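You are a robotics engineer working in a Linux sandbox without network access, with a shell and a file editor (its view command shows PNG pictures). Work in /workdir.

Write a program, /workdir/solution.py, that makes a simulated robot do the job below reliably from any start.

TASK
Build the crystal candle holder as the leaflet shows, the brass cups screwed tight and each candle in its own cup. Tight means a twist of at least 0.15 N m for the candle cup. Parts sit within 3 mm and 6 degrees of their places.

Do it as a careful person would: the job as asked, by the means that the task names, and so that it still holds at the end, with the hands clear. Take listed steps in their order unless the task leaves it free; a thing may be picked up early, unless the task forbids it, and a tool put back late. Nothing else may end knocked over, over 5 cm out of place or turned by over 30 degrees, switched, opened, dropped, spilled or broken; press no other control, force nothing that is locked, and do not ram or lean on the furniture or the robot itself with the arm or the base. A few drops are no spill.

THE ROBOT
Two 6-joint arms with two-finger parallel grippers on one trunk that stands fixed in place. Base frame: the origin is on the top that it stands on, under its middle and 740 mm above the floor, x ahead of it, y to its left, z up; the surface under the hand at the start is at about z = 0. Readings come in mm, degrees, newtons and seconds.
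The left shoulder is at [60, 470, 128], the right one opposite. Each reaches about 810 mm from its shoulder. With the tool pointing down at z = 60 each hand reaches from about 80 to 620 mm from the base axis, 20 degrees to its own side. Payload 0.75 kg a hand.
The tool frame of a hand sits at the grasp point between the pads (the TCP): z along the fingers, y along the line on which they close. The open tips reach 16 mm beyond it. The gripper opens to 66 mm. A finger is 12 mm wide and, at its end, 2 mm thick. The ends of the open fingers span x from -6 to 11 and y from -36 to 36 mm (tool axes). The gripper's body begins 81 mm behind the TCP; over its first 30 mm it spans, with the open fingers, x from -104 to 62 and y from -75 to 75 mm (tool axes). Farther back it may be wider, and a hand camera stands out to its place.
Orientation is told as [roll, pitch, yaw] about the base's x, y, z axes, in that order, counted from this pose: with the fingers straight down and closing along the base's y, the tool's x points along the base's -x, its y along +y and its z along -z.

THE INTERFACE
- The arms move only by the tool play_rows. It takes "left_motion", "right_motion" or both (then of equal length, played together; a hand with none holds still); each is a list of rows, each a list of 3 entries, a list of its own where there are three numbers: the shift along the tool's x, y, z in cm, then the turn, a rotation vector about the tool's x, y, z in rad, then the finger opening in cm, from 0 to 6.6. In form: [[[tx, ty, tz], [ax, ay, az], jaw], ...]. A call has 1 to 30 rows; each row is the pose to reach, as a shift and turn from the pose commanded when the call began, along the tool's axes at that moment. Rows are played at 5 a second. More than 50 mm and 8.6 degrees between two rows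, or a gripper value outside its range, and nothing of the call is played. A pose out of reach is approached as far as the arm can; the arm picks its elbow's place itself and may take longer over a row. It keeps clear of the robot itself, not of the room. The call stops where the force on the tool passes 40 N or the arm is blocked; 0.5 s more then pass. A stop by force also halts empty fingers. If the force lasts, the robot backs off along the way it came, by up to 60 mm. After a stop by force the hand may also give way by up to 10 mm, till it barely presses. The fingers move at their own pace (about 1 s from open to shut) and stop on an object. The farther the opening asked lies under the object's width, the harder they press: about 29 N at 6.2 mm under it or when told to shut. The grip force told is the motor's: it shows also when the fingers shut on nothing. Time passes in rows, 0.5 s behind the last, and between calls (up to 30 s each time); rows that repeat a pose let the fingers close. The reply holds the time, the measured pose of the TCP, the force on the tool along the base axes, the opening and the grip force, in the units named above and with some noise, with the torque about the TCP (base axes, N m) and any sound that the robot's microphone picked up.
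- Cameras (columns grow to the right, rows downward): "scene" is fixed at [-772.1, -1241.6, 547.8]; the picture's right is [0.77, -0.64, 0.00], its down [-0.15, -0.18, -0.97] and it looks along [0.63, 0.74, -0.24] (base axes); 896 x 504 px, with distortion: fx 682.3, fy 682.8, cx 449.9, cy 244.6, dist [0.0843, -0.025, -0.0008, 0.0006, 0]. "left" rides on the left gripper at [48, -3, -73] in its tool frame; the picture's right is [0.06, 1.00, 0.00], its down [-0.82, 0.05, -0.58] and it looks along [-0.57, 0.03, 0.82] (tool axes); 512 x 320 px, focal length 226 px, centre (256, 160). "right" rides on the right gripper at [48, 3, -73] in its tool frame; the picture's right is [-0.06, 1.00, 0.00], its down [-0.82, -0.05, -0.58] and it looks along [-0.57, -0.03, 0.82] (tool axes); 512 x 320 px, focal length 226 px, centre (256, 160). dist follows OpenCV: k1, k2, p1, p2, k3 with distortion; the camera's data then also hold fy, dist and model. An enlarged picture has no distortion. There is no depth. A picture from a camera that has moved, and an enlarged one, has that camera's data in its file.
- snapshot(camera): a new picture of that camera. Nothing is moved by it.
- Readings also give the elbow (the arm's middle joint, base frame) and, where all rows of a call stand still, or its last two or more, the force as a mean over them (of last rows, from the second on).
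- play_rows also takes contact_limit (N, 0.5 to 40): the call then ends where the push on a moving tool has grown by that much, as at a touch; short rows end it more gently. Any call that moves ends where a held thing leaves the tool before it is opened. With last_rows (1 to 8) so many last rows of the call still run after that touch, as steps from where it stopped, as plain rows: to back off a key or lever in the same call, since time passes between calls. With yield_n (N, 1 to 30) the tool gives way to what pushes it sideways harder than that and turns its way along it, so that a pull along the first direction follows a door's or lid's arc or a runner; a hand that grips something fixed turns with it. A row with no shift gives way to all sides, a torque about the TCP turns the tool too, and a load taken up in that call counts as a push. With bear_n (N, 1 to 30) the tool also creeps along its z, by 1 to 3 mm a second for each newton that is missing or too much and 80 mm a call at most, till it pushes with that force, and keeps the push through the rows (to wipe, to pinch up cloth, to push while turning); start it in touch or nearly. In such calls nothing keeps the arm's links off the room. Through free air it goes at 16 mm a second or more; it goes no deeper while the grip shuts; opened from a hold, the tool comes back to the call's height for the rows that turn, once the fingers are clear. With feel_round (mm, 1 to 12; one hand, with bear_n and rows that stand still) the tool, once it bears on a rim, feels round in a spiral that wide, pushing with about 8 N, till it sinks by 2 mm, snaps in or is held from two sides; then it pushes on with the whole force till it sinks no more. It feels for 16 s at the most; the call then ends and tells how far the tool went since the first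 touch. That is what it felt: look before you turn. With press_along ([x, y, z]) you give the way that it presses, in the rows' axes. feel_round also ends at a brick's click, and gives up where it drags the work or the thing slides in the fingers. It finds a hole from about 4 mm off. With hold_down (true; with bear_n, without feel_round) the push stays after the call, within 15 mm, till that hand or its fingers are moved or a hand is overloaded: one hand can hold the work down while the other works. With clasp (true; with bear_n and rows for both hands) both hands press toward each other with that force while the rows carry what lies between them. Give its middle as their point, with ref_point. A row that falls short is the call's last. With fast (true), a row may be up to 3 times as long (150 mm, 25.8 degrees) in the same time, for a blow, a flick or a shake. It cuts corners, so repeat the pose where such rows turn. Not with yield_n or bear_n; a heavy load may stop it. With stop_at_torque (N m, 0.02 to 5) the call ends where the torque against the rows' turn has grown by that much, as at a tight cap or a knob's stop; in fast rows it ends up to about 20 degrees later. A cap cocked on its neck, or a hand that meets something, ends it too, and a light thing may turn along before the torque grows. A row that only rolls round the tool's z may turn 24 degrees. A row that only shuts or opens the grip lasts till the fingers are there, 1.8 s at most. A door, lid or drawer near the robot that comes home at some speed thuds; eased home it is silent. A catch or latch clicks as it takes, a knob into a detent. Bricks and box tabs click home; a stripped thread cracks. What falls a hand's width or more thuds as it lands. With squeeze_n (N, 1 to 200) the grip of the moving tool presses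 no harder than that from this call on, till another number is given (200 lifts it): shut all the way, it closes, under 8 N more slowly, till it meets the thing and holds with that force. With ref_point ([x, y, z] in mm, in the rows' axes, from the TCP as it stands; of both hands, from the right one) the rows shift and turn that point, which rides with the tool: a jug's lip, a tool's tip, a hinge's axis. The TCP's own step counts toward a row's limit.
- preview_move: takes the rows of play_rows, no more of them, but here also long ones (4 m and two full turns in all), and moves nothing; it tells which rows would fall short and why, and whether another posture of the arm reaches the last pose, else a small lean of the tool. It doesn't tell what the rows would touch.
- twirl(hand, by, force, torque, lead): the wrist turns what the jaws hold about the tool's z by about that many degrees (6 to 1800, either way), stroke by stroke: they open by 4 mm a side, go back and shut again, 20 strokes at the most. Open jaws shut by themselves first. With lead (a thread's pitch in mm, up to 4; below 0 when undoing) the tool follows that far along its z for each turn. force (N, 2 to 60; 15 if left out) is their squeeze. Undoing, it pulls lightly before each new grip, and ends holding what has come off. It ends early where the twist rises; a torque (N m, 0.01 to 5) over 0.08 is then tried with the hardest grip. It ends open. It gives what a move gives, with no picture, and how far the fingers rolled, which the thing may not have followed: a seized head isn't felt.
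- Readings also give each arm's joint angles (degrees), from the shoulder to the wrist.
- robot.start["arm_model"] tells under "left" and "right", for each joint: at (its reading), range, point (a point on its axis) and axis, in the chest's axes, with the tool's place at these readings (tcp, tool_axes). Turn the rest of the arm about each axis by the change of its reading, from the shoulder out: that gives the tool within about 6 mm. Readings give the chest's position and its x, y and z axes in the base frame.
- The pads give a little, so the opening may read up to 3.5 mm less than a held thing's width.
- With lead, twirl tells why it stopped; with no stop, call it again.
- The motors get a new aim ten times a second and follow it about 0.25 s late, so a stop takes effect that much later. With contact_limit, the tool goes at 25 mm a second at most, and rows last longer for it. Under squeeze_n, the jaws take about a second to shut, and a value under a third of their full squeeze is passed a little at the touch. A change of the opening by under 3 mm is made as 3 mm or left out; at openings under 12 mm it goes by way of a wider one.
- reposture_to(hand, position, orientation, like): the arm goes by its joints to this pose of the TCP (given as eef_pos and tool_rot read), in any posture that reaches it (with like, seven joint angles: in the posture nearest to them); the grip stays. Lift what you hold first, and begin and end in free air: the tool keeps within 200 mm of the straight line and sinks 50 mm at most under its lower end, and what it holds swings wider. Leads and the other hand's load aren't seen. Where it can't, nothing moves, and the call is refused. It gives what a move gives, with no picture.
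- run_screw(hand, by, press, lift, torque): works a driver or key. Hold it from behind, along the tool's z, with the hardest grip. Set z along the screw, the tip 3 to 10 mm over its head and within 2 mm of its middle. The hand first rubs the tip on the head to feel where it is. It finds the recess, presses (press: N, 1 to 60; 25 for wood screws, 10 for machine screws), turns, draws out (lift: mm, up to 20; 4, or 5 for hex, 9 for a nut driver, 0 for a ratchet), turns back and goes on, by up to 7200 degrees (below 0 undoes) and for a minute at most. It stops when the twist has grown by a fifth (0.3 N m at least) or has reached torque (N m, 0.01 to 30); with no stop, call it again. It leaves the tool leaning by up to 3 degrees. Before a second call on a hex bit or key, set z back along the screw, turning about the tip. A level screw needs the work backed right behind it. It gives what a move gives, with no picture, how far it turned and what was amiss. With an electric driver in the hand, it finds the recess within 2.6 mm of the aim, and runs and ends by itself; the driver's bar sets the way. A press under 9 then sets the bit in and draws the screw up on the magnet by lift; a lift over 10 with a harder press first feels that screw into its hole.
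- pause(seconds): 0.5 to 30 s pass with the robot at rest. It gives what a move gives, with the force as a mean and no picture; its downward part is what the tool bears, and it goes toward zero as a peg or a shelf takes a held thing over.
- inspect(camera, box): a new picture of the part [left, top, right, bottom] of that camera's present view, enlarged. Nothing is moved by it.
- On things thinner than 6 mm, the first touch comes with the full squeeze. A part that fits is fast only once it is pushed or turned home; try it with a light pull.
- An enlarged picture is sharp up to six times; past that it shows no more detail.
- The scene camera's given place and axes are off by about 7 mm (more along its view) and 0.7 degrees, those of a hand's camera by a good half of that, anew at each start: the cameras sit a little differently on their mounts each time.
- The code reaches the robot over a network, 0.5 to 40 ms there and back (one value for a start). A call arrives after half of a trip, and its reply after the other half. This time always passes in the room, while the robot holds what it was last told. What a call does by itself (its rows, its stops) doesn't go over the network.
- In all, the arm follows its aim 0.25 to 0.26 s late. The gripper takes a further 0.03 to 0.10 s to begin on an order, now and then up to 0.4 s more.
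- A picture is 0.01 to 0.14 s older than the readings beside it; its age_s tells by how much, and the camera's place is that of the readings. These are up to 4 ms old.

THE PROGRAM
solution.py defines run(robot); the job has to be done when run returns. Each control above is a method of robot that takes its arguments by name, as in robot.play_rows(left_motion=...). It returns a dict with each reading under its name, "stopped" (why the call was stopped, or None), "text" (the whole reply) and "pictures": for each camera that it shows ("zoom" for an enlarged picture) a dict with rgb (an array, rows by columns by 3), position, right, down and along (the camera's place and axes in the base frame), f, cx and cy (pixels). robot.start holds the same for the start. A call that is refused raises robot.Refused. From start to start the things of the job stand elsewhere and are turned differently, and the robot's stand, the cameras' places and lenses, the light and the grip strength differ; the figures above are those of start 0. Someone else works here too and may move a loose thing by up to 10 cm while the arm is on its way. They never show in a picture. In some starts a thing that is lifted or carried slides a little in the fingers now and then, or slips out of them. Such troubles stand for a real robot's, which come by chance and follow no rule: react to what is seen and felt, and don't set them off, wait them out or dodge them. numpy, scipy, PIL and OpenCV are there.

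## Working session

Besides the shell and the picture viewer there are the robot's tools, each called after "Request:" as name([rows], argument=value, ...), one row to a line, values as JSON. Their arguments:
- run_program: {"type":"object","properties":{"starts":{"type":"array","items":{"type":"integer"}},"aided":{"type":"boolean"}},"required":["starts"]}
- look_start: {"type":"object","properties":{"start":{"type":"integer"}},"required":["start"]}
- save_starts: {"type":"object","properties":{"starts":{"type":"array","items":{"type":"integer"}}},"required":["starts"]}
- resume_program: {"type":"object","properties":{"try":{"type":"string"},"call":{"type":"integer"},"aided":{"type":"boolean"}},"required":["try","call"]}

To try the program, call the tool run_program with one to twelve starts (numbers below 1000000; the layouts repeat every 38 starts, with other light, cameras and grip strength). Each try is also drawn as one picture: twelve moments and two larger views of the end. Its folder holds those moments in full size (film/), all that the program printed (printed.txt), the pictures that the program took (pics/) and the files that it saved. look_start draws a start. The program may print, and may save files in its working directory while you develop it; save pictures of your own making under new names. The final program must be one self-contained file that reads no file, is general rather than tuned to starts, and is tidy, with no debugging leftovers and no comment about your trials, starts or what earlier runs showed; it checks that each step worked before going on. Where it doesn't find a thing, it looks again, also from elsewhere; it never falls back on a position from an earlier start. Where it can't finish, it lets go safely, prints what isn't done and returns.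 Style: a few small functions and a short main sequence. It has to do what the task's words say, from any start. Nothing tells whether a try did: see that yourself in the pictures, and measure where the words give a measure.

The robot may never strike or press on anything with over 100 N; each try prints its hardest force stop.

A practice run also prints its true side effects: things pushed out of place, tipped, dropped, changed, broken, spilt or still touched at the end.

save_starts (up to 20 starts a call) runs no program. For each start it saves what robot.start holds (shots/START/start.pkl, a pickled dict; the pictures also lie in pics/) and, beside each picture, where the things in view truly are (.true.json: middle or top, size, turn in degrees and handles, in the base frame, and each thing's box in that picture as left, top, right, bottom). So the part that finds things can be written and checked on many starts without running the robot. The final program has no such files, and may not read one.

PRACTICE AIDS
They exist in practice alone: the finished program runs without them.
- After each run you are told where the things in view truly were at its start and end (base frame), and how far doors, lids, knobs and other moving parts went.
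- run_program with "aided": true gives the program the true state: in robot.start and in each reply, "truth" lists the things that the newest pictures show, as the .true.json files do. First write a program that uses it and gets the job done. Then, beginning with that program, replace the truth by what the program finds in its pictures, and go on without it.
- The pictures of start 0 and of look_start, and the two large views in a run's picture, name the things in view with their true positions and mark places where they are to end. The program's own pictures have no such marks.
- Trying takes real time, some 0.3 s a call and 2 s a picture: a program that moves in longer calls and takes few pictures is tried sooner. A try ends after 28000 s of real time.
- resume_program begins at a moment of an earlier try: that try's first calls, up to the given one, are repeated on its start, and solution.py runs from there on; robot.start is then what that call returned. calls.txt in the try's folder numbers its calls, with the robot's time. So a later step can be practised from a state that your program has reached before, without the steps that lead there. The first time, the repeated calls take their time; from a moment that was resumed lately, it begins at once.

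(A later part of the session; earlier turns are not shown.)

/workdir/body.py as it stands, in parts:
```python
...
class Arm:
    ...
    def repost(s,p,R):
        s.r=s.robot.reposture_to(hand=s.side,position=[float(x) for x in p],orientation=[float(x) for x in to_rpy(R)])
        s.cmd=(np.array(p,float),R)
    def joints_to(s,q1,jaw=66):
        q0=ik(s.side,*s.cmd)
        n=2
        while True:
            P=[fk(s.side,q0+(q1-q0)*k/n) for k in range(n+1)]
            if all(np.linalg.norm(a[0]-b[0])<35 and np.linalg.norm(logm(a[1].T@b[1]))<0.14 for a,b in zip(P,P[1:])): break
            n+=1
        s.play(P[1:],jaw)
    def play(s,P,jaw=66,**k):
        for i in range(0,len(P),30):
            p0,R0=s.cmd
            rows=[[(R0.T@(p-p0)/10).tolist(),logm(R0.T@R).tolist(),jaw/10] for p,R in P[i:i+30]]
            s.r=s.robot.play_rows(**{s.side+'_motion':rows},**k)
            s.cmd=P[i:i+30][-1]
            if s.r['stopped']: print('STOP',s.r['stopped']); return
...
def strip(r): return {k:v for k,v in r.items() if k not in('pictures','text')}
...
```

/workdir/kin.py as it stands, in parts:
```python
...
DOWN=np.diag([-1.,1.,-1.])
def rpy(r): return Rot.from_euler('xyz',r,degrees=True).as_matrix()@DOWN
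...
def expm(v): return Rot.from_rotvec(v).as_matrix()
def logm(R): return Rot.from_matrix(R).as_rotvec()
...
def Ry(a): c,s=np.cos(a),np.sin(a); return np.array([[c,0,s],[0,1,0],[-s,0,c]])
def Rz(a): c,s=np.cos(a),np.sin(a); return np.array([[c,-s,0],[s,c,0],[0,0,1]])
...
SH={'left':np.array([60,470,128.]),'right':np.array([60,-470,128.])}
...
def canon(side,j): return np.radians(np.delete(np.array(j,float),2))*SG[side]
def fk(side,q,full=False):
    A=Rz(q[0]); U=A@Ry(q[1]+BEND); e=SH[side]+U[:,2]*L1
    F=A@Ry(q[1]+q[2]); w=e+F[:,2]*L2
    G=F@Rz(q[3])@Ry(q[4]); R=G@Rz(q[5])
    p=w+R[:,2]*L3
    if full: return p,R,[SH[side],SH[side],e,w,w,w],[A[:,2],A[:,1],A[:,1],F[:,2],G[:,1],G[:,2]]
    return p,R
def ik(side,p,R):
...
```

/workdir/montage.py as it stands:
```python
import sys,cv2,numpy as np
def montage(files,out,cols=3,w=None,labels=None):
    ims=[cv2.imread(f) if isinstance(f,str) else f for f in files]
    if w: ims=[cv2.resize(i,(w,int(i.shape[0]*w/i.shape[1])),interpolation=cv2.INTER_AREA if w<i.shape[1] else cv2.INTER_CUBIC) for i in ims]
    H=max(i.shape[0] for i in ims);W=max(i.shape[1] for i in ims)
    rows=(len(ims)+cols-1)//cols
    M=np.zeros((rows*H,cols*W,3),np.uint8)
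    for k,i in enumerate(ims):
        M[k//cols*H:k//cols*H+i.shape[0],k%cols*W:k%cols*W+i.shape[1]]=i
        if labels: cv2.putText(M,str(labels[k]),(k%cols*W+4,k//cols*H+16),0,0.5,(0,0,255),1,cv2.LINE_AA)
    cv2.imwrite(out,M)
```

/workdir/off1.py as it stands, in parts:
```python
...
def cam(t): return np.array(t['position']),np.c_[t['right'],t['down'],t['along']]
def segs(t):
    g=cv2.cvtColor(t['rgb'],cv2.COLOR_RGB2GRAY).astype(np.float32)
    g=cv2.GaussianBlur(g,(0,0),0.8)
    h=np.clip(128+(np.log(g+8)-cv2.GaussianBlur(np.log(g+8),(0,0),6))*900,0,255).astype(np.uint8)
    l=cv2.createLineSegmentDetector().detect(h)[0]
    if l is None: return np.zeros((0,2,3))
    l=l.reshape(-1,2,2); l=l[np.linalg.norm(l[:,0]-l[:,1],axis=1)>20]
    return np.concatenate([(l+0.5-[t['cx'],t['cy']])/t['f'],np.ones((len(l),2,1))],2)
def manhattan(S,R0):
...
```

View /workdir/v/m.png

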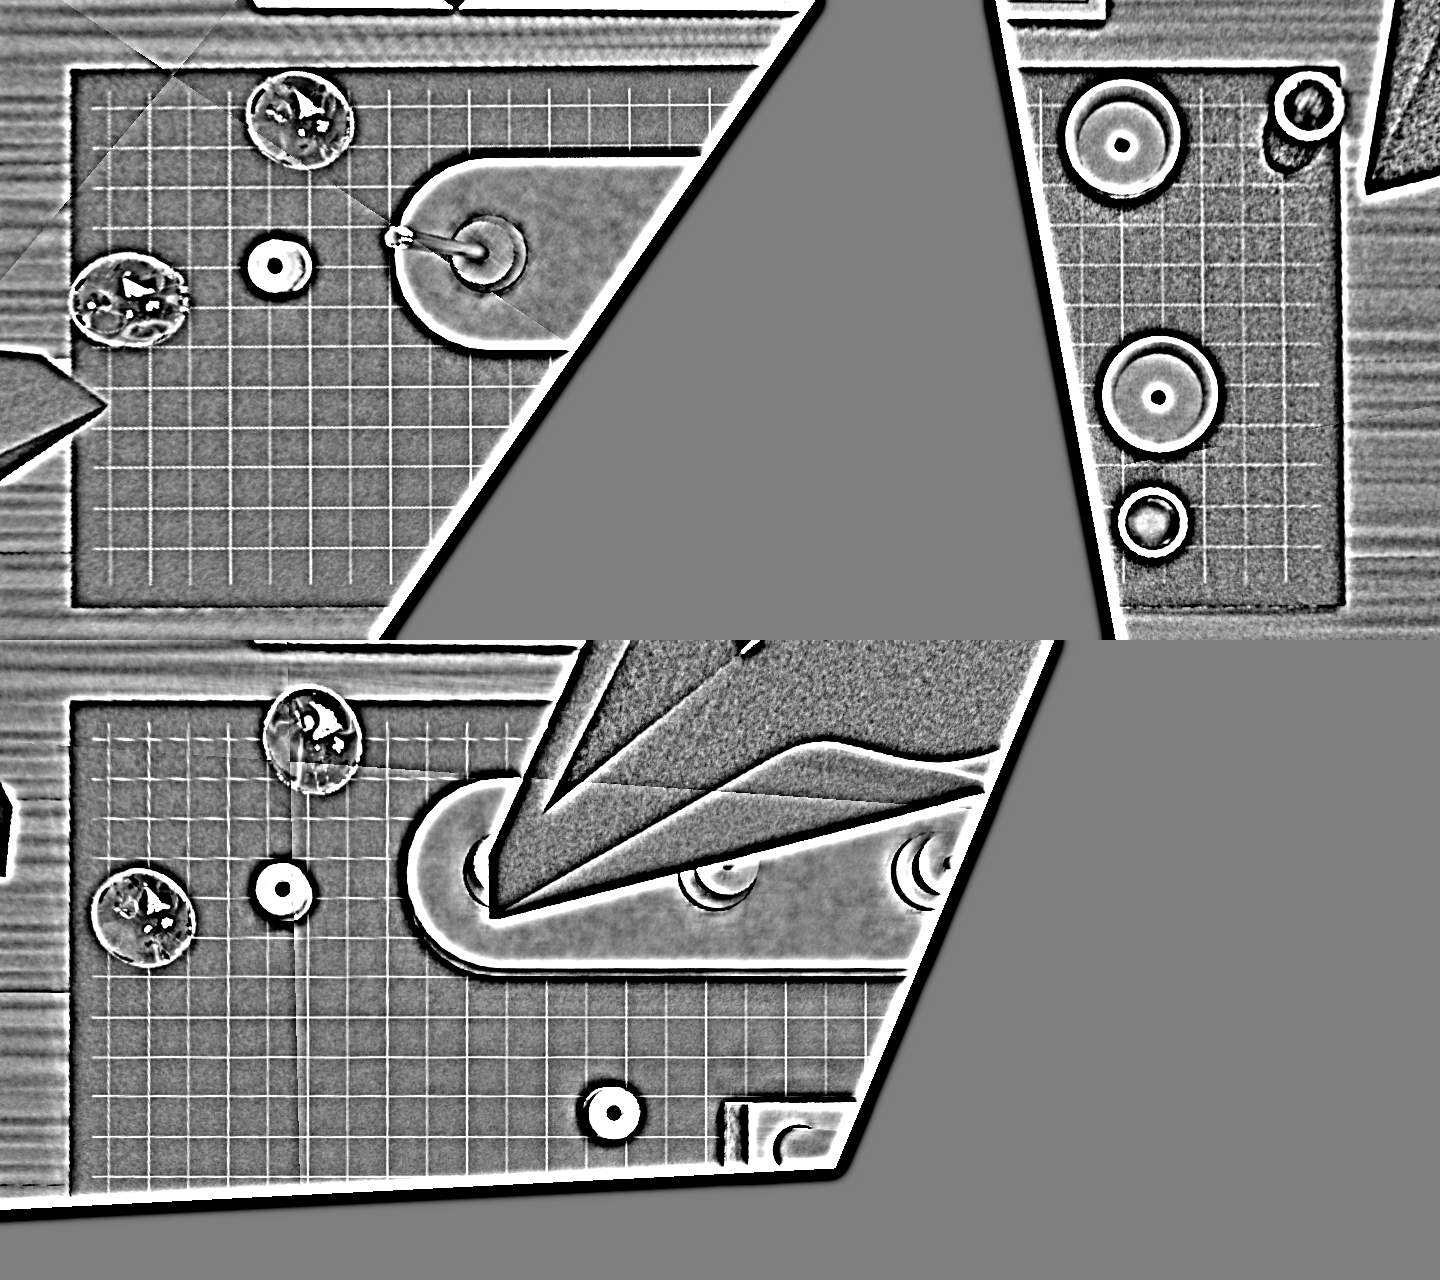

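```bash
cd /workdir; cat > off2.py <<'E'
from off1 import *
import sys
def matmask(rgb):
    f=cv2.GaussianBlur(rgb.astype(np.float32),(0,0),2)
    s=f.sum(2)+1
    return ((f[...,1]-f[...,0])/s>0.07)&((f[...,1]-f[...,2])/s>-0.045)&(s>90)
def ridges(t):
    m=cv2.erode(matmask(t['rgb']).astype(np.uint8),np.ones((9,9)))>0
    g=np.log(t['rgb'].astype(np.float32).sum(2)+20)
    g=cv2.GaussianBlur(g,(0,0),1.3)
    d=lambda a,b:cv2.Sobel(g,cv2.CV_32F,a,b,ksize=3)/(8 if a+b==1 else 4)
    gx,gy,xx,xy,yy=d(1,0),d(0,1),d(2,0),d(1,1),d(0,2)
    r=np.hypot((xx-yy)/2,xy); l1=(xx+yy)/2-r; l2=(xx+yy)/2+r
    a=0.5*np.arctan2(-2*xy,yy-xx); nx,ny=np.cos(a),np.sin(a)
    s=-(gx*nx+gy*ny)/np.minimum(l1,-1e-6)
    ok=m&(l1<-0.006)&(np.abs(l2)<-0.4*l1)&(np.abs(s)<0.6)
    ok[:3]=ok[-3:]=False; ok[:,:3]=ok[:,-3:]=False
    n,lab,st,_=cv2.connectedComponentsWithStats(ok.astype(np.uint8))
    ok&=st[lab,4]>=7
    v,u=np.nonzero(ok)
    x=(u+0.5+s[ok]*nx[ok]-t['cx'])/t['f']; y=(v+0.5+s[ok]*ny[ok]-t['cy'])/t['f']
    return np.c_[x,y,np.ones(len(x))],np.c_[-ny[ok],nx[ok],np.zeros(len(x))]
def onmat(D,C,R,z=9.):
    d=D@R.T; return C+d*((z-C[2])/d[:,2:])
def gridfit(D,T,C,R):
    P=onmat(D,C,R); Q=onmat(D+1e-3*T,C,R)-P
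    ang=np.arctan2(np.abs(Q[:,1]),np.abs(Q[:,0]))
    ok=((ang<0.25)|(ang>1.32))&(np.linalg.norm(P-C,axis=1)<600)
    D=D[ok];P=P[ok];fam=(ang[ok]<0.7).astype(int); I=np.arange(len(D))
    if min(np.bincount(fam,minlength=2))<150: return None
    c=np.median(P,0); c=P[np.argmin(np.linalg.norm(P-c,axis=1))]
    dist=np.linalg.norm(P-c,axis=1); 
    best=None
    C=C.copy()
    for k in (0,1):
        s=np.nonzero(fam==k)[0]; s=s[np.argsort(dist[s])[:200]]
        C[k]-=np.angle(np.exp(2j*np.pi*P[s,k]/20).mean())*20/2/np.pi
    C0=C.copy();R0=R.copy()
    for rad,sc in ((60,2),(90,1.5),(130,1.2),(200,1),(300,.7),(500,.4),(500,.3)):
        for it in range(5):
            d=D@R.T; t=(9-C[2])/d[:,2]; P=C+d*t[:,None]
            e=(P[I,fam]+10)%20-10
            n=np.eye(3)[fam]; n[:,2]=-d[I,fam]/d[:,2]
            J=np.c_[n,np.cross(d*t[:,None],n)]
            w=(dist<rad)/(1+(e/sc)**2)**2
            pr=np.r_[[1/10**2]*3,[1/0.03**2]*3]*3
            H=J.T@(J*w[:,None])+np.diag(pr)
            x=-np.linalg.solve(H,J.T@(w*e)+pr*np.r_[C-C0,logm(R@R0.T)])
            C=C+x[:3]; R=expm(x[3:])@R
    return C,R,len(e),(np.abs(e)<0.5).mean(),np.sqrt(np.diag(np.linalg.inv(H)))*0.5
CAM={'left':np.array([47.7,-2.8,-72.6]),'right':np.array([47.7,2.8,-72.6])}
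def process(run):
    L=pickle.load(open(f'runs/{run}/log.pkl','rb'))
    for l in L:
        l['C0'],l['R0']=cam(l['tiles'][0]); U,_,V=np.linalg.svd(l['R0']); l['R0']=U@V
        l['S']=np.concatenate([segs(t) for t in l['tiles']])
        l['Rm'],l['w']=manhattan(l['S'],l['R0'])
    out=[]
    for side in ('left','right'):
        LL=[l for l in L if l['side']==side]
        e=np.median([logm(l['R0'].T@l['Rm']) for l in LL if l['w'][0]>0.5],0)
        print(side,'cam-fixed',np.degrees(e))
        for l in LL:
            r=[ridges(t) for t in l['tiles']]; D=np.concatenate([x[0] for x in r]); T=np.concatenate([x[1] for x in r])
            Rm,w=manhattan(l['S'],l['R0']@expm(e))
            f=[gridfit(D,T,l['C0'],R) for R in (Rm,l['R0']@expm(e))]
            if f[0] is None or f[1] is None: continue
            C,R,n,fr,sd=max(f,key=lambda x:x[3])
            if fr<0.6: continue
            out.append(dict(side=side,C=C,R=R,C0=l['C0'],R0=l['R0'],r=l['r'],cmd=l['cmd'],sd=sd,i=[k for k,x in enumerate(L) if x is l][0]))
            print(n,round(fr,2),C-l['C0'],np.degrees(logm(R@l['R0'].T)),np.degrees(logm(l['R0'].T@R)),sd[:3],np.degrees(canon(side,l['r'][side+'_joint angles'])).round())
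    pickle.dump(out,open(f'runs/{run}/poses.pkl','wb'))
if __name__=='__main__': process(sys.argv[1])
E
python3 off2.py 006_start5; python3 off2.py 006_start16 | grep cam
```

```text
left cam-fixed [ 0.88 -1.86 -0.37]
6368 0.94 [ 8.65 -1.74  0.97] [ 1.49  3.06 -0.44] [ 0.6  -3.34 -0.51] [0.11 0.07 0.05] [-61.   2.  80.  12. 115.  53.]
6270 0.94 [ 5.92 13.5   2.45] [-1.65  2.3  -1.32] [ 0.06 -3.   -0.87] [0.09 0.05 0.06] [-11.  -4.  98. -18.  98.  53.]
1384 0.88 [  8.98 -20.56  -3.54] [ 3.05  1.37 -0.42] [ 2.09 -2.61 -0.46] [0.24 0.24 0.39] [-92. -40. 114.  22.  90.  23.]
5111 0.91 [ 9.1  -2.08 -5.17] [ 0.07  3.03 -0.4 ] [-2.36 -1.82 -0.69] [0.18 0.09 0.07] [-26. -16. 103.  11.  75. 115.]
4588 0.98 [10.88 -0.89  0.34] [ 2.    2.97 -0.21] [-0.5  -3.53 -0.4 ] [0.33 0.1  0.06] [-70.   9.  71.  17. 122.  76.]
5229 0.93 [ 5.44 -6.79  1.83] [ 0.1   2.8  -0.48] [ 2.5  -1.29 -0.39] [0.05 0.06 0.08] [-40. -28. 133.  -3.  78.  -6.]
4750 0.91 [ 5.39 -3.96 -2.57] [ 1.34  2.69 -0.39] [ 2.24 -2.   -0.43] [0.1  0.09 0.11] [-56. -38. 121.  16.  85.  11.]
3015 0.93 [ 7.71 -1.75 -5.32] [ 1.9   2.35 -0.  ] [ 1.73 -2.24 -1.05] [0.15 0.08 0.14] [-60. -22. 108.  21.  67.  30.]
4619 0.9 [ 27.66 -27.54  -0.75] [ 1.28  2.36 -0.7 ] [2.11 1.11 1.43] [0.07 0.08 0.09] [-56. -46. 134.   4.  78. -67.]
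8736 0.95 [ 8.36 -4.08  3.84] [ 0.28  3.05 -0.98] [ 2.18 -2.36  0.13] [0.09 0.04 0.03] [-46.  18.  67.  -5. 116.  10.]
3806 0.94 [ 5.86 14.62 -2.47] [ 0.01  2.62 -1.71] [-0.13 -3.07 -0.61] [0.16 0.14 0.16] [-29. -40. 104.  -5. 105.  62.]
6966 0.95 [ 7.35 -2.59  0.2 ] [-0.05  3.32 -0.61] [-1.15 -3.15 -0.39] [0.12 0.06 0.05] [-36.  -0.  83.   8. 114.  85.]
3838 0.96 [10.57 -0.53  1.06] [ 0.9   3.19 -0.96] [-0.89 -3.33 -0.24] [0.48 0.07 0.09] [-53.  20.  58.   2. 124.  81.]
7888 0.95 [ 7.92 -2.99  1.75] [ 1.45  2.87 -0.62] [ 2.38 -2.25  0.05] [0.08 0.04 0.05] [-63.  11.  74.   6. 109.   9.]
1855 0.92 [10.07 -7.53 -5.67] [-0.78  1.64 -2.38] [-2.67 -1.36  0.07] [0.28 0.22 0.42] [  2. -53. 117. -29.  92. 126.]
7827 0.93 [ 7.95 -7.16  1.53] [ 0.35  2.89 -0.85] [ 2.68 -0.25  1.41] [0.14 0.08 0.03] [-43.   9.  74.   4. 108. -42.]
5028 0.95 [ 10.98 -26.28  -1.18] [ 0.83  2.57 -1.58] [0.54 1.06 2.89] [0.15 0.12 0.08] [-44.  36.  26.   2. 123. -97.]
8792 0.93 [ 9.78 -6.26  3.19] [ 0.07  2.96 -1.15] [ 2.71 -0.59  1.55] [0.11 0.06 0.02] [-42.  30.  50.  -4. 121. -38.]
4615 0.91 [ 7.82 -4.5   2.99] [ 1.02  3.04 -0.78] [ 2.42 -2.23  0.34] [0.13 0.1  0.08] [-57.  -4.  87.   3. 119.   6.]
4318 0.91 [ 5.94 -6.16  1.15] [-0.17  2.79 -1.42] [ 1.72 -2.61 -0.22] [0.19 0.14 0.11] [-32. -17.  90.  -4. 109.  21.]
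5890 0.96 [ 8.94 -0.37 -1.58] [ 1.3   3.09 -0.1 ] [-1.3  -3.01 -0.72] [0.13 0.06 0.05] [-54.  -8.  97.  16.  99.  88.]
5544 0.93 [ 6.69 -3.28  0.93] [-0.18  2.91 -1.22] [ 0.68 -3.   -0.7 ] [0.11 0.05 0.05] [-34.  15.  69.  -6. 102.  45.]
9469 0.95 [  8.9  -24.33   1.21] [ 0.62  2.35 -1.87] [ 2.31 -0.07  2.02] [0.1  0.04 0.01] [-44.  41.  24.  -9. 121. -50.]
6212 0.97 [ 7.91 -6.41 -0.12] [ 0.9   2.23 -1.08] [2.47 0.44 0.81] [0.11 0.05 0.05] [-48.   6.  82.  -7.  72. -44.]
5552 0.94 [ 6.13 -5.81 -4.54] [-1.01  2.54 -0.73] [-1.72 -1.88 -1.25] [0.08 0.04 0.07] [-11. -34. 136.  -7.  63.  99.]
5351 0.96 [11.18 -7.05  0.74] [ 0.29  2.75 -1.36] [0.95 1.16 2.69] [0.15 0.11 0.05] [-41.  21.  56.  -5. 117. -94.]
6205 0.95 [-2.9  -3.9  -5.06] [2.19 1.98 0.33] [-2.51  1.13  1.12] [0.08 0.06 0.04] [ -62.    7.   86.   21.   59. -165.]
6731 0.94 [ 8.03 -2.89  2.3 ] [ 0.87  2.99 -1.16] [ 1.32 -3.05 -0.22] [0.14 0.07 0.08] [-54.  -3.  79.  -1. 119.  35.]
5320 0.94 [ 7.34 -7.97 -0.63] [ 1.07  2.6  -0.59] [2.12 0.81 1.77] [0.18 0.11 0.1 ] [-52. -26. 110.  10.  94. -66.]
6408 0.96 [14.51 -0.75 -6.88] [ 1.58  2.39 -0.49] [-2.58 -1.18 -0.59] [0.09 0.05 0.03] [-50.  16.  73.   5.  60. 134.]
3372 0.91 [ 6.49 -4.21 -1.38] [ 1.12  2.58 -1.1 ] [ 2.11 -2.07 -0.6 ] [0.17 0.09 0.11] [-51. -14.  94.   0.  83.  16.]
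5313 0.92 [ 6.76 17.33 -4.1 ] [ 0.04  3.15 -0.02] [-0.88 -2.75 -1.27] [0.1  0.04 0.07] [-28. -21. 112.  18.  76.  79.]
5842 0.94 [ 9.35 -5.69  4.25] [ 0.38  3.04 -1.04] [ 2.75 -1.18  1.22] [0.12 0.08 0.04] [-49.  20.  62.  -5. 124. -24.]
3071 0.93 [ 6.31 -5.64 -4.7 ] [-0.36  2.84 -0.91] [-0.59 -2.72 -1.11] [0.23 0.11 0.14] [-19. -28. 104.   7.  82.  73.]
4237 0.93 [ 8.33 -9.85  0.55] [-0.03  2.36 -1.27] [2.23 0.7  1.32] [0.08 0.09 0.12] [-33. -54. 135.  -6.  84. -64.]
3618 0.91 [ 7.46 -2.98 -2.67] [ 0.1   2.68 -1.5 ] [-1.06 -2.71 -1.  ] [0.16 0.08 0.1 ] [-34.  -2.  85. -12.  87.  82.]
right cam-fixed [ 4.79 -0.84 -3.07]
1688 0.79 [-9.61 -2.91 16.13] [ 1.98 -7.08 -0.61] [ 7.27  1.12 -0.58] [0.35 0.28 0.43] [ 104.  -43.  116.  -31.   91. -106.]
2386 0.86 [-23.07  -4.75   3.84] [-2.85 -6.84 -1.16] [ 4.25 -4.54 -4.19] [0.24 0.18 0.19] [ 67.  18.  54. -14.  93. -41.]
2041 0.87 [ 5.94 -4.17 12.58] [-3.79 -6.35  0.43] [ 6.39  2.04 -3.15] [0.33 0.19 0.2 ] [  56.  -20.  101.  -21.   70. -100.]
3118 0.92 [-55.84   6.34  -7.65] [-4.73 -5.92 -0.29] [-6.06  4.29  1.53] [0.24 0.17 0.11] [ 54.  18.  62.  11.  88. 127.]
1919 0.84 [-41.3   -4.57  -1.26] [-4.94 -3.33 -0.14] [-5.75  1.14 -1.07] [0.78 0.68 0.41] [ 40. -25. 105.  10.  83.  98.]
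1524 0.87 [ 7.09  4.19 -0.61] [-7.44 -0.93  1.19] [4.46 6.13 0.36] [0.28 0.19 0.21] [   6.  -33.  124.   22.   73. -140.]
1407 0.8 [ 5.22 10.89 -5.9 ] [-5.83 -4.2  -0.37] [-1.18 -3.05 -6.41] [0.23 0.26 0.3 ] [ 34. -49. 126.  18.  71.   8.]
1191 0.96 [ 9.55 -3.08  4.25] [-4.6  -7.29  0.15] [5.   4.82 5.12] [1.4  1.14 0.25] [  57.    7.   76.   -1.  108. -148.]
1875 0.84 [  8.54 -10.9   -3.37] [-3.53 -6.4   0.03] [ 1.1  -3.39 -6.38] [0.19 0.22 0.31] [ 62. -46. 126.  14.  73. -10.]
1697 0.87 [-40.83 -23.56  -1.21] [-2.67 -6.87  0.29] [-0.2  -3.61 -6.43] [0.22 0.13 0.18] [69.  8. 74. -9. 75. -3.]
1075 0.82 [ 0.85 -7.93  1.94] [-7.38 -3.09 -0.98] [ 4.45 -6.03 -2.97] [0.42 0.27 0.39] [ 22. -19.  94.  14. 106. -36.]
3158 0.93 [-14.73   4.9    3.11] [-3.14 -6.94 -0.52] [-3.24  6.03  3.38] [0.33 0.34 0.19] [ 63.  14.  63. -17.  93. 146.]
3169 0.91 [ 6.53 -4.33  9.86] [-2.16 -7.    1.18] [ 5.1   1.91 -5.04] [0.15 0.12 0.16] [ 71. -33. 120. -20.  56. -88.]
3062 0.88 [-79.37   3.31  -7.6 ] [-2.86 -7.57  0.01] [-7.6  -2.62 -0.89] [0.15 0.16 0.11] [ 70.   7.  75.  -5. 104.  67.]
854 0.75 [ 2.22 43.39 -0.23] [-7.16 -1.35 -0.34] [ 7.14 -0.75  1.3 ] [0.6  0.59 0.55] [  9.  -1.  81.  18. 109. -94.]
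1334 0.84 [-13.17  -5.8    7.89] [-0.   -7.46  0.83] [ 3.48 -2.26 -6.26] [0.2  0.24 0.38] [ 87. -33. 116. -28.  70. -46.]
2444 0.92 [-31.63   0.27  -7.07] [-6.77 -2.43  0.72] [-6.02 -1.78 -3.59] [0.54 0.36 0.23] [ 27. -11.  98.  21.  80.  67.]
3058 0.9 [ 0.37 16.01 -0.31] [-4.38 -5.77  0.8 ] [ 4.92  3.21 -4.32] [0.17 0.14 0.14] [ 53.   6.  80.   8.  53. -92.]
2466 0.91 [ 7.54 46.91 -0.73] [-6.92 -4.2   0.68] [7.27 3.26 1.6 ] [0.22 0.15 0.19] [  31.   -8.   96.   20.   92. -117.]
3287 0.89 [-1.96  2.21 -5.62] [-6.53 -4.   -1.05] [-1.73 -5.83 -4.77] [0.21 0.13 0.15] [34.  6. 68. 20. 93. 14.]
1768 0.87 [ 1.26 27.99  3.3 ] [-7.96 -2.33  1.89] [ 7.38 -2.96 -3.05] [0.2  0.12 0.21] [ 16.  -7. 103.  17.  91. -62.]
2494 0.87 [-67.91   3.24  -3.09] [-4.38 -6.04  0.1 ] [-5.35  4.56  2.5 ] [0.39 0.41 0.23] [ 57.  -2.  85.   1.  92. 133.]
3769 0.9 [-19.1   14.42   8.1 ] [-1.98 -7.42  0.29] [ 6.81 -0.81 -3.46] [0.14 0.1  0.06] [ 73.   8.  74. -16.  81. -77.]
2687 0.85 [-3.96  3.76 -8.09] [-4.24 -6.04  1.05] [-5.09  2.23 -4.96] [0.2  0.13 0.12] [ 58. -12.  99.  20.  53.  84.]
1590 0.9 [25.23 44.04 -1.17] [-7.5 -1.3  2.1] [5.87 5.28 0.24] [0.26 0.18 0.22] [   9.  -21.  119.   22.   76. -129.]
1799 0.89 [ 1.39  7.8  -0.14] [-7.34 -2.6   1.07] [ 6.47 -1.25 -4.28] [0.21 0.13 0.18] [ 19. -17. 107.  19.  76. -63.]
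2671 0.91 [-0.99  6.56  2.01] [-1.97 -7.22  1.44] [-3.7   6.65 -0.32] [0.18 0.2  0.15] [ 73.   3.  86. -24.  67. 134.]
1432 0.85 [ 7.45 -7.5  -0.95] [-3.8  -6.3  -0.59] [-1.86 -4.09 -5.86] [0.24 0.25 0.32] [ 56. -44. 119.  -5.  81.   8.]
948 0.78 [ 1.8  -6.26 -4.13] [-4.02 -6.07  1.2 ] [ 1.25 -0.67 -7.24] [0.34 0.14 0.34] [ 56. -17. 105.   4.  53. -17.]
2097 0.9 [ 2.67 -3.88 -0.5 ] [-3.18 -7.16 -0.32] [-1.75 -5.51 -5.29] [0.26 0.32 0.25] [ 65. -18.  96. -10.  90.   6.]
1357 0.84 [-11.8   -9.56   7.43] [-2.55 -7.51  0.46] [ 4.75 -4.26 -4.73] [0.27 0.2  0.35] [ 68. -32. 116. -14.  88. -47.]
1413 0.76 [-29.85   2.52  -4.6 ] [-4.17 -5.69 -0.36] [-6.04  3.58 -0.82] [0.3  0.29 0.27] [ 58. -33. 110.  18.  75. 116.]
2926 0.86 [ 1.88 -5.36  5.36] [-2.87 -7.55  0.84] [ 2.47 -5.56 -5.38] [0.19 0.11 0.17] [ 67.  -7.  93. -16.  90. -26.]
5526 0.94 [ 2.06 -4.48  8.68] [-2.17 -7.44 -1.34] [7.14 1.85 2.72] [0.22 0.09 0.05] [  73.   23.   48.  -12.  107. -120.]
1354 0.85 [-25.02  13.85  13.28] [-0.34 -7.17 -0.36] [ 6.81  1.8  -1.44] [0.45 0.23 0.4 ] [  84.  -49.  125.  -20.   82. -106.]
left cam-fixed [ 0.98 -1.7   0.82]
right cam-fixed [-1.86 -0.92  0.07]
```

```bash
cd /workdir; cat > off3.py <<'E'
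from off2 import *
def camR(side):
    s=1 if side=='left' else -1
    M=np.array([[0.0605*s,0.9982,0],[-0.8165,0.0495*s,-0.5753],[-0.5743,0.0348*s,0.8179]]).T
    U,_,V=np.linalg.svd(M); return U@V
def load(run,side):
    O=[o for o in pickle.load(open(f'runs/{run}/poses.pkl','rb')) if o['side']==side]
    for o in O:
        Rt=o['R0']@camR(side).T; p=o['C0']-Rt@CAM[side]
        o['q']=ik(side,p,Rt)
        o['dp']=Rt.T@(np.array(o['r'][side+'_eef_pos'])-p)
    return O
def gravity(side,q):
    p,R,P,A=fk(side,q,True)
    m=[(0.8,(P[1]+P[2])/2,2),(0.7,(P[2]+P[3])/2,3),(0.8,P[3]+R[:,2]*80,6)]
    return np.array([sum(mm*np.cross(c-P[j],[0,0,-9.81])@A[j]/1000 for mm,c,k in m if j<k) for j in range(6)])
def model(side,o,x):
    t=gravity(side,o['q'])
    q=o['q']+np.radians(x[:6]+x[6:12]*t+x[12:18]*np.tanh(t/0.03))
    p,R=fk(side,q)
    return p+R@(CAM[side]+x[18:21])+x[24:27],expm(np.radians(x[27:30]))@R@expm(np.radians(x[21:24]))@camR(side)
def fit(run,side,sig,verbose=True):
    O=load(run,side)
    def res(x,wp):
        r=[]
        for o in O:
            C,R=model(side,o,x); e=o['C']-C; e[:2]=(e[:2]+10)%20-10
            r+=list(np.degrees(logm(o['R']@R.T))/0.2)+list(e*wp/1.0)
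        return np.r_[r,x/sig]
    x=least_squares(res,np.zeros(30),args=(np.array([0,0,1]),),loss='soft_l1').x
    E=np.array([o['C']-model(side,o,x)[0] for o in O])
    x[24:26]=np.angle(np.exp(2j*np.pi*E[:,:2]/20).mean(0))*10/np.pi
    x=least_squares(res,x,args=(np.ones(3),),loss='soft_l1').x
    r=res(x,np.ones(3))[:-30].reshape(-1,6)*[.2,.2,.2,1,1,1]
    print(run,side,'rms',np.sqrt((r**2).mean(0)),'med',np.median(np.abs(r),0))
    print('  off',x[:6],'flex',x[6:12],'play',x[12:18],'\n  cam',x[18:24],'base',x[24:])
    if verbose:
        for o,e in zip(O,r): print('   ',e,np.degrees(o['q']).round(),gravity(side,o['q']))
    return x
if __name__=='__main__':
  z=1e-3
  for run in ('006_start5','006_start16'):
    for side in ('left','right'):
        print(np.mean([o['dp'] for o in load(run,side)],0))
        fit(run,side,np.r_[[5]*6,[z]*12,[4]*3,[.5]*3,20,20,z,z,z,z],False)
        fit(run,side,np.r_[[5]*6,z,[1]*5,z,[1]*5,[4]*3,[.5]*3,20,20,10,z,z,z],run=='006_start5' and side=='left')
E
python3 off3.py
```

```text
[0.32 0.54 0.29]
006_start5 left rms [0.12 0.05 0.04 0.31 0.28 0.31] med [0.08 0.03 0.02 0.19 0.18 0.22]
  off [ 0.41  0.11  0.09 -1.5   2.29  1.18] flex [-0.  0. -0. -0. -0.  0.] play [-0.  0.  0. -0. -0. -0.] 
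  cam [ 1.59 -3.61  0.39  0.1  -0.12  0.05] base [-6.56 -7.28  0.    0.   -0.   -0.  ]
006_start5 left rms [0.11 0.06 0.04 0.29 0.25 0.32] med [0.07 0.05 0.02 0.19 0.19 0.24]
  off [ 0.41  0.15 -0.19 -1.5   2.29  1.17] flex [ 0.   -0.    0.08 -0.2  -0.08 -0.  ] play [-0.   -0.   -0.01 -0.01 -0.04 -0.  ] 
  cam [ 1.59 -3.61  0.13  0.1  -0.13  0.05] base [-6.63 -7.19 -0.29  0.   -0.   -0.  ]
    [ 0.11 -0.03 -0.01 -0.08 -0.21 -0.03] [-62.   2.  79.  12. 115.  52.] [ 0.    4.51  3.17 -0.12 -0.17 -0.  ]
    [-0.07 -0.08  0.04  0.16  0.07  0.71] [-11.  -4.  98. -18.  97.  53.] [ 0.    3.95  3.26  0.19 -0.11 -0.  ]
    [ 0.31  0.04 -0.07 -0.5  -0.52 -0.06] [-93. -40. 114.  22.  90.  23.] [ 0.    0.7   3.41 -0.23  0.17 -0.  ]
    [-0.1  -0.01  0.    0.02  0.09  0.34] [-27. -16. 103.  11.  75. 115.] [ 0.    3.11  3.58 -0.12  0.2  -0.  ]
    [ 0.17 -0.04 -0.02  0.01 -0.21 -0.32] [-70.  10.  70.  17. 122.  76.] [ 0.    5.12  3.1  -0.16 -0.22  0.  ]
    [-0.08 -0.04  0.08  0.1   0.48 -0.17] [-40. -28. 133.  -3.  78.  -6.] [ 0.    1.63  3.24  0.03 -0.03 -0.  ]
    [-0.01  0.05  0.   -0.1   0.01 -0.41] [-56. -38. 121.  16.  85.  11.] [ 0.    0.9   3.48 -0.17  0.12  0.  ]
    [ 0.11  0.07  0.02 -0.22 -0.23  0.2 ] [-61. -22. 108.  21.  67.  30.] [ 0.    2.58  3.66 -0.21  0.27 -0.  ]
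    [-0.09  0.1  -0.   -0.07 -0.   -0.26] [-57. -45. 134.   4.  78. -68.] [ 0.    0.33  3.53 -0.04  0.15  0.  ]
    [ 0.07 -0.05  0.04  0.07  0.15  0.24] [-46.  18.  67.  -5. 117.  10.] [ 0.    5.95  3.14  0.05 -0.23  0.  ]
    [-0.07 -0.04 -0.04 -0.31 -0.3  -0.49] [-30. -40. 104.  -5. 105.  61.] [ 0.    0.44  3.17  0.05  0.12 -0.  ]
    [-0.01 -0.08 -0.02 -0.41 -0.04  0.16] [-36.   0.  83.   8. 114.  84.] [ 0.    4.29  3.17 -0.08 -0.18  0.  ]
    [ 0.03 -0.04 -0.03  0.17  0.27  0.24] [-53.  20.  57.   2. 125.  81.] [ 0.    6.    3.07 -0.02 -0.23  0.  ]
    [ 0.1   0.    0.01 -0.    0.06 -0.16] [-63.  11.  74.   6. 109.   8.] [ 0.    5.41  3.22 -0.06 -0.16 -0.  ]
    [-0.23 -0.05 -0.04  0.7   0.24 -0.66] [  1. -53. 117. -28.  91. 125.] [ 0.   -0.51  3.27  0.27  0.27  0.  ]
    [-0.05 -0.05  0.02 -0.17  0.04  0.06] [-44.   9.  74.   3. 108. -43.] [ 0.    5.2   3.24 -0.04 -0.12  0.  ]
    [ 0.11 -0.12 -0.11 -0.24  0.   -0.43] [-44.  37.  26.   2. 123. -97.] [ 0.    7.16  2.94 -0.01 -0.06  0.  ]
    [ 0.01 -0.01  0.02  0.52  0.03  0.15] [-42.  30.  50.  -5. 121. -38.] [ 0.    6.87  3.11  0.04 -0.22  0.  ]
    [ 0.07 -0.01  0.01 -0.04 -0.16 -0.25] [-58.  -4.  86.   3. 119.   5.] [ 0.    3.85  3.13 -0.02 -0.23 -0.  ]
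    [-0.06 -0.04  0.   -0.06 -0.35 -0.01] [-33. -17.  90.  -4. 109.  21.] [ 0.    2.65  3.22  0.04 -0.02 -0.  ]
    [ 0.05 -0.05 -0.   -0.2   0.15 -0.08] [-54.  -8.  97.  16.  99.  88.] [ 0.    3.66  3.29 -0.17 -0.09  0.  ]
    [-0.01 -0.06 -0.01  0.16  0.18  0.45] [-34.  15.  69.  -6. 102.  45.] [ 0.    5.79  3.3   0.06 -0.06 -0.  ]
    [ 0.09 -0.11 -0.08 -0.6   0.89 -0.57] [-45.  42.  22.  -9. 122. -50.] [ 0.    7.52  2.98  0.08 -0.06  0.  ]
    [ 0.07 -0.02 -0.03 -0.22  0.22  0.02] [-48.   6.  82.  -7.  73. -45.] [0.   5.32 3.59 0.07 0.2  0.  ]
    [-0.12 -0.08  0.05  0.11  0.05 -0.13] [-11. -35. 136.  -7.  63.  99.] [0.   1.22 3.48 0.06 0.16 0.  ]
    [ 0.01 -0.06  0.    0.23 -0.21  0.39] [-41.  21.  55.  -5. 118. -94.] [ 0.    6.2   3.14  0.04 -0.15 -0.  ]
    [ 0.1   0.03  0.01  0.51  0.05 -0.35] [ -62.    7.   86.   21.   59. -165.] [ 0.    5.5   3.67 -0.19  0.27 -0.  ]
    [ 0.07 -0.04 -0.02 -0.19 -0.23  0.01] [-54.  -2.  79.  -1. 119.  35.] [ 0.    3.99  3.12  0.01 -0.17  0.  ]
    [-0.05 -0.05  0.   -0.62 -0.2  -0.16] [-52. -26. 110.  10.  95. -66.] [ 0.    1.89  3.38 -0.11  0.02 -0.  ]
    [ 0.08 -0.03  0.01  0.27  0.21  0.11] [-51.  16.  73.   5.  60. 134.] [ 0.    6.29  3.7  -0.05  0.32  0.  ]
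    [ 0.11  0.1  -0.03  0.4  -0.24  0.42] [-51. -14.  94.   0.  83.  15.] [ 0.    3.2   3.51 -0.    0.18 -0.  ]
    [-0.07  0.05  0.04  0.28  0.2   0.05] [-28. -21. 112.  18.  77.  78.] [ 0.    2.54  3.52 -0.19  0.13 -0.  ]
    [ 0.04 -0.02  0.02  0.01 -0.04  0.3 ] [-49.  21.  62.  -5. 124. -24.] [ 0.    6.08  3.07  0.05 -0.28 -0.  ]
    [-0.1  -0.05 -0.01 -0.09 -0.21  0.29] [-20. -28. 104.   7.  82.  72.] [ 0.    1.85  3.52 -0.07  0.24  0.  ]
    [-0.28 -0.05 -0.03  0.21  0.01 -0.12] [-33. -54. 135.  -6.  84. -65.] [ 0.   -0.34  3.5   0.07  0.16  0.  ]
    [ 0.07  0.04 -0.03  0.19 -0.08  0.5 ] [-34.  -2.  85. -12.  87.  81.] [ 0.    4.41  3.47  0.13  0.11 -0.  ]
[-0.09 -0.14 -0.44]
006_start5 right rms [0.29 0.33 0.11 1.91 1.25 1.35] med [0.15 0.14 0.07 0.64 0.59 0.8 ]
  off [ 2.35  0.56 -0.   -7.95 -0.37  1.25] flex [ 0.  0.  0. -0.  0.  0.] play [ 0. -0. -0. -0.  0. -0.] 
  cam [ 4.24  4.9  -2.19  0.13  0.03 -0.03] base [ 2.66 -3.23  0.   -0.   -0.   -0.  ]
006_start5 right rms [0.28 0.32 0.1  1.95 1.24 1.32] med [0.11 0.16 0.06 0.68 0.49 0.74]
  off [ 2.38  0.66 -0.49 -7.95 -0.45  1.28] flex [ 0.    0.03  0.17  0.05 -0.2   0.  ] play [ 0.   -0.22 -0.02 -0.03  0.07  0.  ] 
  cam [ 4.19  4.93 -1.75  0.12  0.05 -0.03] base [ 2.69 -3.42  0.81 -0.   -0.   -0.  ]
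[ 0.4  -0.04  0.44]
006_start16 left rms [0.09 0.05 0.03 0.26 0.41 0.25] med [0.04 0.03 0.02 0.17 0.22 0.19]
  off [ 0.16 -0.13  0.14 -0.39  1.28  1.74] flex [ 0. -0. -0.  0.  0.  0.] play [-0.  0.  0.  0. -0.  0.] 
  cam [ 0.08 -3.1   1.19  0.06  0.26  0.05] base [-0.16  1.07  0.   -0.    0.   -0.  ]
006_start16 left rms [0.09 0.05 0.03 0.25 0.41 0.24] med [0.04 0.02 0.03 0.16 0.19 0.17]
  off [ 0.16 -0.15  0.25 -0.39  1.23  1.74] flex [-0.    0.   -0.02  0.07  0.14  0.  ] play [ 0.   -0.    0.01  0.01 -0.02  0.  ] 
  cam [ 0.07 -3.1   1.38  0.06  0.26  0.05] base [-0.11  1.03  0.47 -0.    0.   -0.  ]
[-0.03 -0.11 -0.23]
006_start16 right rms [0.06 0.1  0.03 0.56 0.33 0.49] med [0.04 0.05 0.03 0.25 0.26 0.38]
  off [-0.43  0.09 -0.43  2.17 -2.52 -0.44] flex [-0. -0. -0. -0. -0. -0.] play [ 0. -0. -0. -0. -0.  0.] 
  cam [-1.52 -0.93  5.75  0.05  0.22  0.01] base [ 5.7  -3.32  0.    0.    0.    0.  ]
006_start16 right rms [0.04 0.1  0.03 0.54 0.35 0.46] med [0.03 0.05 0.03 0.24 0.21 0.31]
  off [-0.43  0.17 -0.27  2.17 -2.53 -0.43] flex [-0.   -0.02 -0.05 -0.22 -0.19 -0.  ] play [ 0.    0.04 -0.01  0.01  0.03 -0.  ] 
  cam [-1.51 -0.91  5.74  0.05  0.21  0.01] base [ 5.58 -3.52  0.04  0.    0.    0.  ]
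```

```bash
cd /workdir; cat > t.py <<'E'
from off3 import *
z=1e-3
run,side='006_start5','right'
x=fit(run,side,np.r_[[5]*6,[z]*12,[4]*3,[.5]*3,20,20,10,z,z,z],False)
O=load(run,side)
for o in O:
    C,R=model(side,o,x); e=o['C']-C; e[:2]=(e[:2]+10)%20-10
    p,Rt,P,A=fk(side,o['q']+np.radians(x[:6]),True)
    J=np.array([np.r_[np.cross(a,C-pp)*np.pi/180,a] for a,pp in zip(A,P)]).T
    r=np.r_[e,np.degrees(logm(o['R']@R.T))]
    print(o['i'],r,np.linalg.solve(J,r),o['sd'][:3],np.degrees(o['sd'][3:]),np.degrees(o['q']).round())
E
python3 t.py
```

```text
006_start5 right rms [0.29 0.33 0.11 1.9  1.24 1.35] med [0.15 0.14 0.07 0.58 0.59 0.85]
  off [ 2.36  0.57  0.03 -7.95 -0.4   1.26] flex [-0.  0.  0. -0.  0.  0.] play [ 0. -0.  0. -0.  0.  0.] 
  cam [ 4.24  4.91 -1.93  0.13  0.03 -0.03] base [ 2.6  -3.36  0.49 -0.   -0.   -0.  ]
36 [-0.03  0.62 -1.21 -0.53 -0.09  0.  ] [-0.1   0.17  0.1   0.1   0.16 -0.23] [0.35 0.28 0.43] [0.04 0.06 0.02] [ 104.  -43.  116.  -31.   91. -106.]
37 [ 0.03  0.49 -0.07 -0.28  0.13 -0.07] [ 0.01  0.29 -0.42 -0.01  0.43 -0.08] [0.24 0.18 0.19] [0.03 0.04 0.01] [ 67.  18.  54. -13.  93. -41.]
38 [ 0.65  1.43  0.74 -0.17  0.02 -0.01] [ 0.06  0.35 -0.45 -0.05  0.26 -0.07] [0.33 0.19 0.2 ] [0.03 0.05 0.01] [  56.  -20.  101.  -21.   70. -100.]
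39 [-0.26  0.59  0.32 -0.15  0.   -0.15] [ 0.11  0.14 -0.3  -0.13  0.28  0.26] [0.24 0.17 0.11] [0.03 0.04 0.01] [ 55.  18.  62.  11.  87. 127.]
40 [ 8.78 -4.61  4.92  0.87  1.27  0.04] [-3.16  0.86 -1.42  2.41  0.97 -2.9 ] [0.78 0.68 0.41] [0.11 0.13 0.02] [ 41. -25. 105.  10.  83.  98.]
41 [ 1.73  0.37  1.8   0.09 -0.4  -0.02] [ 0.02  0.19 -0.37  0.03 -0.23 -0.02] [0.28 0.19 0.21] [0.03 0.04 0.02] [   6.  -33.  124.   22.   73. -140.]
42 [ 0.58  0.41 -0.44  0.4  -0.56  0.23] [-0.05 -0.17  0.2   0.19 -0.66 -0.42] [0.23 0.26 0.3 ] [0.04 0.04 0.03] [ 33. -49. 126.  18.  71.   8.]
43 [-2.23  0.79 -0.27 -0.41 -0.45 -0.07] [ 0.52 -0.04  0.22 -0.5   0.03  0.54] [1.4  1.14 0.25] [0.2  0.25 0.03] [  57.    7.   76.   -1.  108. -148.]
44 [ 0.38 -1.05 -0.03  0.17  0.01  0.23] [-0.47 -0.22  0.11  0.41  0.04 -0.72] [0.19 0.22 0.31] [0.03 0.04 0.02] [ 62. -46. 126.  14.  73. -10.]
45 [ 0.8  -0.49 -0.05 -0.2   0.24  0.02] [-0.18  0.08 -0.12  0.26  0.24 -0.28] [0.22 0.13 0.18] [0.02 0.03 0.02] [69.  8. 74. -9. 74. -3.]
46 [-0.57  1.76  0.88 -0.06 -0.37  0.01] [ 0.53 -0.04 -0.18 -0.21 -0.14  0.45] [0.42 0.27 0.39] [0.05 0.06 0.02] [ 22. -19.  94.  14. 106. -36.]
47 [-1.05 -0.37  0.13  0.   -0.19 -0.08] [ 0.17 -0.21  0.32 -0.21 -0.09  0.27] [0.33 0.34 0.19] [0.06 0.05 0.01] [ 63.  14.  63. -17.  93. 146.]
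48 [-0.29  0.71 -0.31 -0.19 -0.04 -0.03] [ 0.19  0.16 -0.05 -0.22  0.15  0.2 ] [0.15 0.12 0.16] [0.02 0.03 0.01] [ 71. -33. 120. -20.  56. -88.]
49 [-0.37 -0.72 -0.68 -0.14 -0.02 -0.09] [ 0.03 -0.13  0.31 -0.05 -0.02  0.13] [0.15 0.16 0.11] [0.02 0.03 0.01] [ 70.   7.  75.  -5. 104.  67.]
50 [-0.17 -3.92 -1.48  0.83 -0.33 -0.07] [-0.89 -0.41  0.66  0.6  -0.59 -0.86] [0.6  0.59 0.55] [0.1  0.08 0.04] [  9.  -1.  81.  18. 109. -94.]
51 [ 0.17 -0.69 -1.67 -0.24  0.03  0.07] [-0.07 -0.12  0.38  0.08 -0.09 -0.1 ] [0.2  0.24 0.38] [0.05 0.04 0.02] [ 87. -33. 117. -28.  69. -46.]
52 [ 4.3  -0.78  2.74  0.33  0.57 -0.04] [-0.73  0.76 -1.16  0.69  0.88 -0.48] [0.54 0.36 0.23] [0.06 0.09 0.01] [ 27. -11.  98.  21.  80.  66.]
53 [-0.77  0.27  0.49 -0.09 -0.07 -0.09] [ 0.16 -0.01 -0.07 -0.32  0.12  0.32] [0.17 0.14 0.14] [0.03 0.03 0.01] [ 53.   6.  80.   8.  52. -92.]
54 [-0.86  0.29  0.74 -0.01 -0.31 -0.11] [ 0.21 -0.2   0.1  -0.17 -0.21  0.27] [0.22 0.15 0.19] [0.03 0.04 0.01] [  31.   -8.   96.   20.   92. -117.]
55 [-1.44  1.43  1.48 -0.04 -0.22 -0.03] [ 0.35 -0.05 -0.26 -0.23  0.09  0.35] [0.21 0.13 0.15] [0.02 0.03 0.01] [34.  6. 68. 20. 93. 14.]
56 [ 0.24  0.21  1.86 -0.06 -0.28 -0.08] [ 0.07 -0.09 -0.29 -0.13  0.1   0.18] [0.2  0.12 0.21] [0.03 0.03 0.02] [ 16.  -7. 103.  17.  91. -62.]
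57 [ 2.41  0.2   1.41 -0.09  0.38 -0.26] [-0.38  0.41 -0.78  0.29  0.63 -0.17] [0.39 0.41 0.23] [0.07 0.07 0.02] [ 57.  -2.  85.   1.  92. 133.]
58 [-0.56 -0.39 -0.94 -0.21 -0.   -0.12] [ 0.08 -0.02  0.22 -0.11  0.08  0.17] [0.14 0.1  0.06] [0.01 0.02 0.01] [ 73.   8.  74. -16.  81. -77.]
59 [-2.02  0.6  -0.85 -0.06 -0.22 -0.06] [ 0.47 -0.12  0.25 -0.6  -0.28  0.6 ] [0.2  0.13 0.12] [0.02 0.03 0.01] [ 58. -12.  99.  20.  53.  84.]
60 [ 0.83 -0.29  0.89  0.17 -0.45 -0.08] [-0.13 -0.07 -0.06  0.11 -0.32 -0.15] [0.26 0.18 0.22] [0.04 0.04 0.03] [   9.  -21.  119.   22.   76. -129.]
61 [ 0.26  0.71  1.2   0.08 -0.31 -0.04] [ 0.13 -0.05 -0.19 -0.07 -0.12  0.16] [0.21 0.13 0.18] [0.03 0.03 0.02] [ 19. -17. 107.  19.  76. -63.]
62 [-0.37 -0.5  -1.41 -0.09 -0.1  -0.1 ] [ 0.09 -0.08  0.36 -0.25 -0.09  0.31] [0.18 0.2  0.15] [0.03 0.03 0.01] [ 73.   3.  86. -24.  67. 134.]
63 [-0.1  -0.22 -0.5   0.26 -0.21  0.17] [ 0.02 -0.23  0.21  0.01 -0.34 -0.08] [0.24 0.25 0.32] [0.04 0.04 0.02] [ 56. -44. 119.  -5.  80.   8.]
64 [ 0.13 -0.36 -0.72  0.06 -0.04  0.13] [-0.08 -0.09  0.22  0.14 -0.22 -0.24] [0.34 0.14 0.34] [0.03 0.04 0.03] [ 56. -17. 105.   4.  53. -17.]
65 [-0.81 -0.25 -0.69 -0.07 -0.11 -0.  ] [ 0.2  -0.12  0.26 -0.16 -0.05  0.21] [0.26 0.32 0.25] [0.05 0.04 0.02] [ 65. -18.  96. -10.  90.   6.]
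66 [ 0.09 -1.31 -1.27  0.06 -0.09 -0.04] [-0.13 -0.28  0.43 -0.05 -0.26  0.  ] [0.27 0.2  0.35] [0.04 0.05 0.02] [ 68. -32. 116. -14.  88. -47.]
67 [ 0.7   0.79  1.19 -0.03  0.13  0.01] [-0.12  0.26 -0.4   0.14  0.24 -0.07] [0.3  0.29 0.27] [0.04 0.05 0.02] [ 58. -33. 111.  17.  75. 116.]
68 [-0.19 -0.67 -0.25 -0.15 -0.02 -0.1 ] [-0.   -0.06  0.15 -0.07  0.08  0.07] [0.19 0.11 0.17] [0.02 0.03 0.01] [ 67.  -7.  94. -16.  90. -26.]
69 [-1.19 -0.06 -1.08 -0.34 -0.12 -0.16] [ 0.19 -0.01  0.28 -0.23  0.11  0.26] [0.22 0.09 0.05] [0.01 0.03 0.  ] [  73.   23.   48.  -12.  107. -119.]
71 [ 1.43 -0.05 -0.77 -0.15  0.14  0.05] [-0.89  0.01  0.08  0.48 -0.35 -0.82] [0.45 0.23 0.4 ] [0.04 0.07 0.02] [  84.  -49.  125.  -20.   82. -106.]
```

```bash
cd /workdir; cat > body2.py <<'E'
import pickle
exec_=None
def run(robot):
    rng=np.random.default_rng(1)
    A={s:Arm(robot,s) for s in('left','right')}
    log=[]
    for s,a in A.items():
        sg=1 if s=='left' else -1
        a.repost(np.array([300,sg*400,300]),rpy([0,0,0]))
    for s,a in A.items():
        sg=1 if s=='left' else -1
        def rec(tag): log.append(dict(side=s,tag=tag,cmd=a.cmd,r=strip(a.r)))
        rec('repost')
        for p,tilt in (([330,sg*100,270],0),([330,sg*60,250],35)):
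            p=np.array(p,float)
            az=np.arctan2(*(p-SH[s])[1::-1])
            R=Rz(az)@Ry(-np.radians(tilt))@DOWN
            q=ik(s,p,R); a.joints_to(q); rec('big')
            a.r=robot.pause(seconds=1); rec('pause1')
            a.r=robot.pause(seconds=5); rec('pause5')
            for d in [0.25]*6+[-0.25]*12+[0.25]*6:
                q=q+np.radians(d); a.play([fk(s,q)]); rec('step')
            for k in range(6):
                for amp in (1.2,-0.9,0.6,-0.3):
                    pass
                dq=np.radians(rng.uniform(-2,2,6))
                a.play([fk(s,q+dq)]*2); rec('away')
                P=[]
                for amp in (1.0,-0.8,0.6,-0.45,0.3,-0.2,0.1): P+=[fk(s,q+np.radians(amp)*np.array([1,1,1,1.5,1.5,1.5]))]*1
                a.play(P+[fk(s,q)]); rec('dither')
        a.joints_to(ik(s,np.array([300,sg*400,300.]),rpy([0,0,0]))); rec('home')
    pickle.dump(log,open('log.pkl','wb'))
E
(cat kin.py; sed '/^def run/,$d' body.py; cat body2.py) > solution.py
```

```text
(no output)
```

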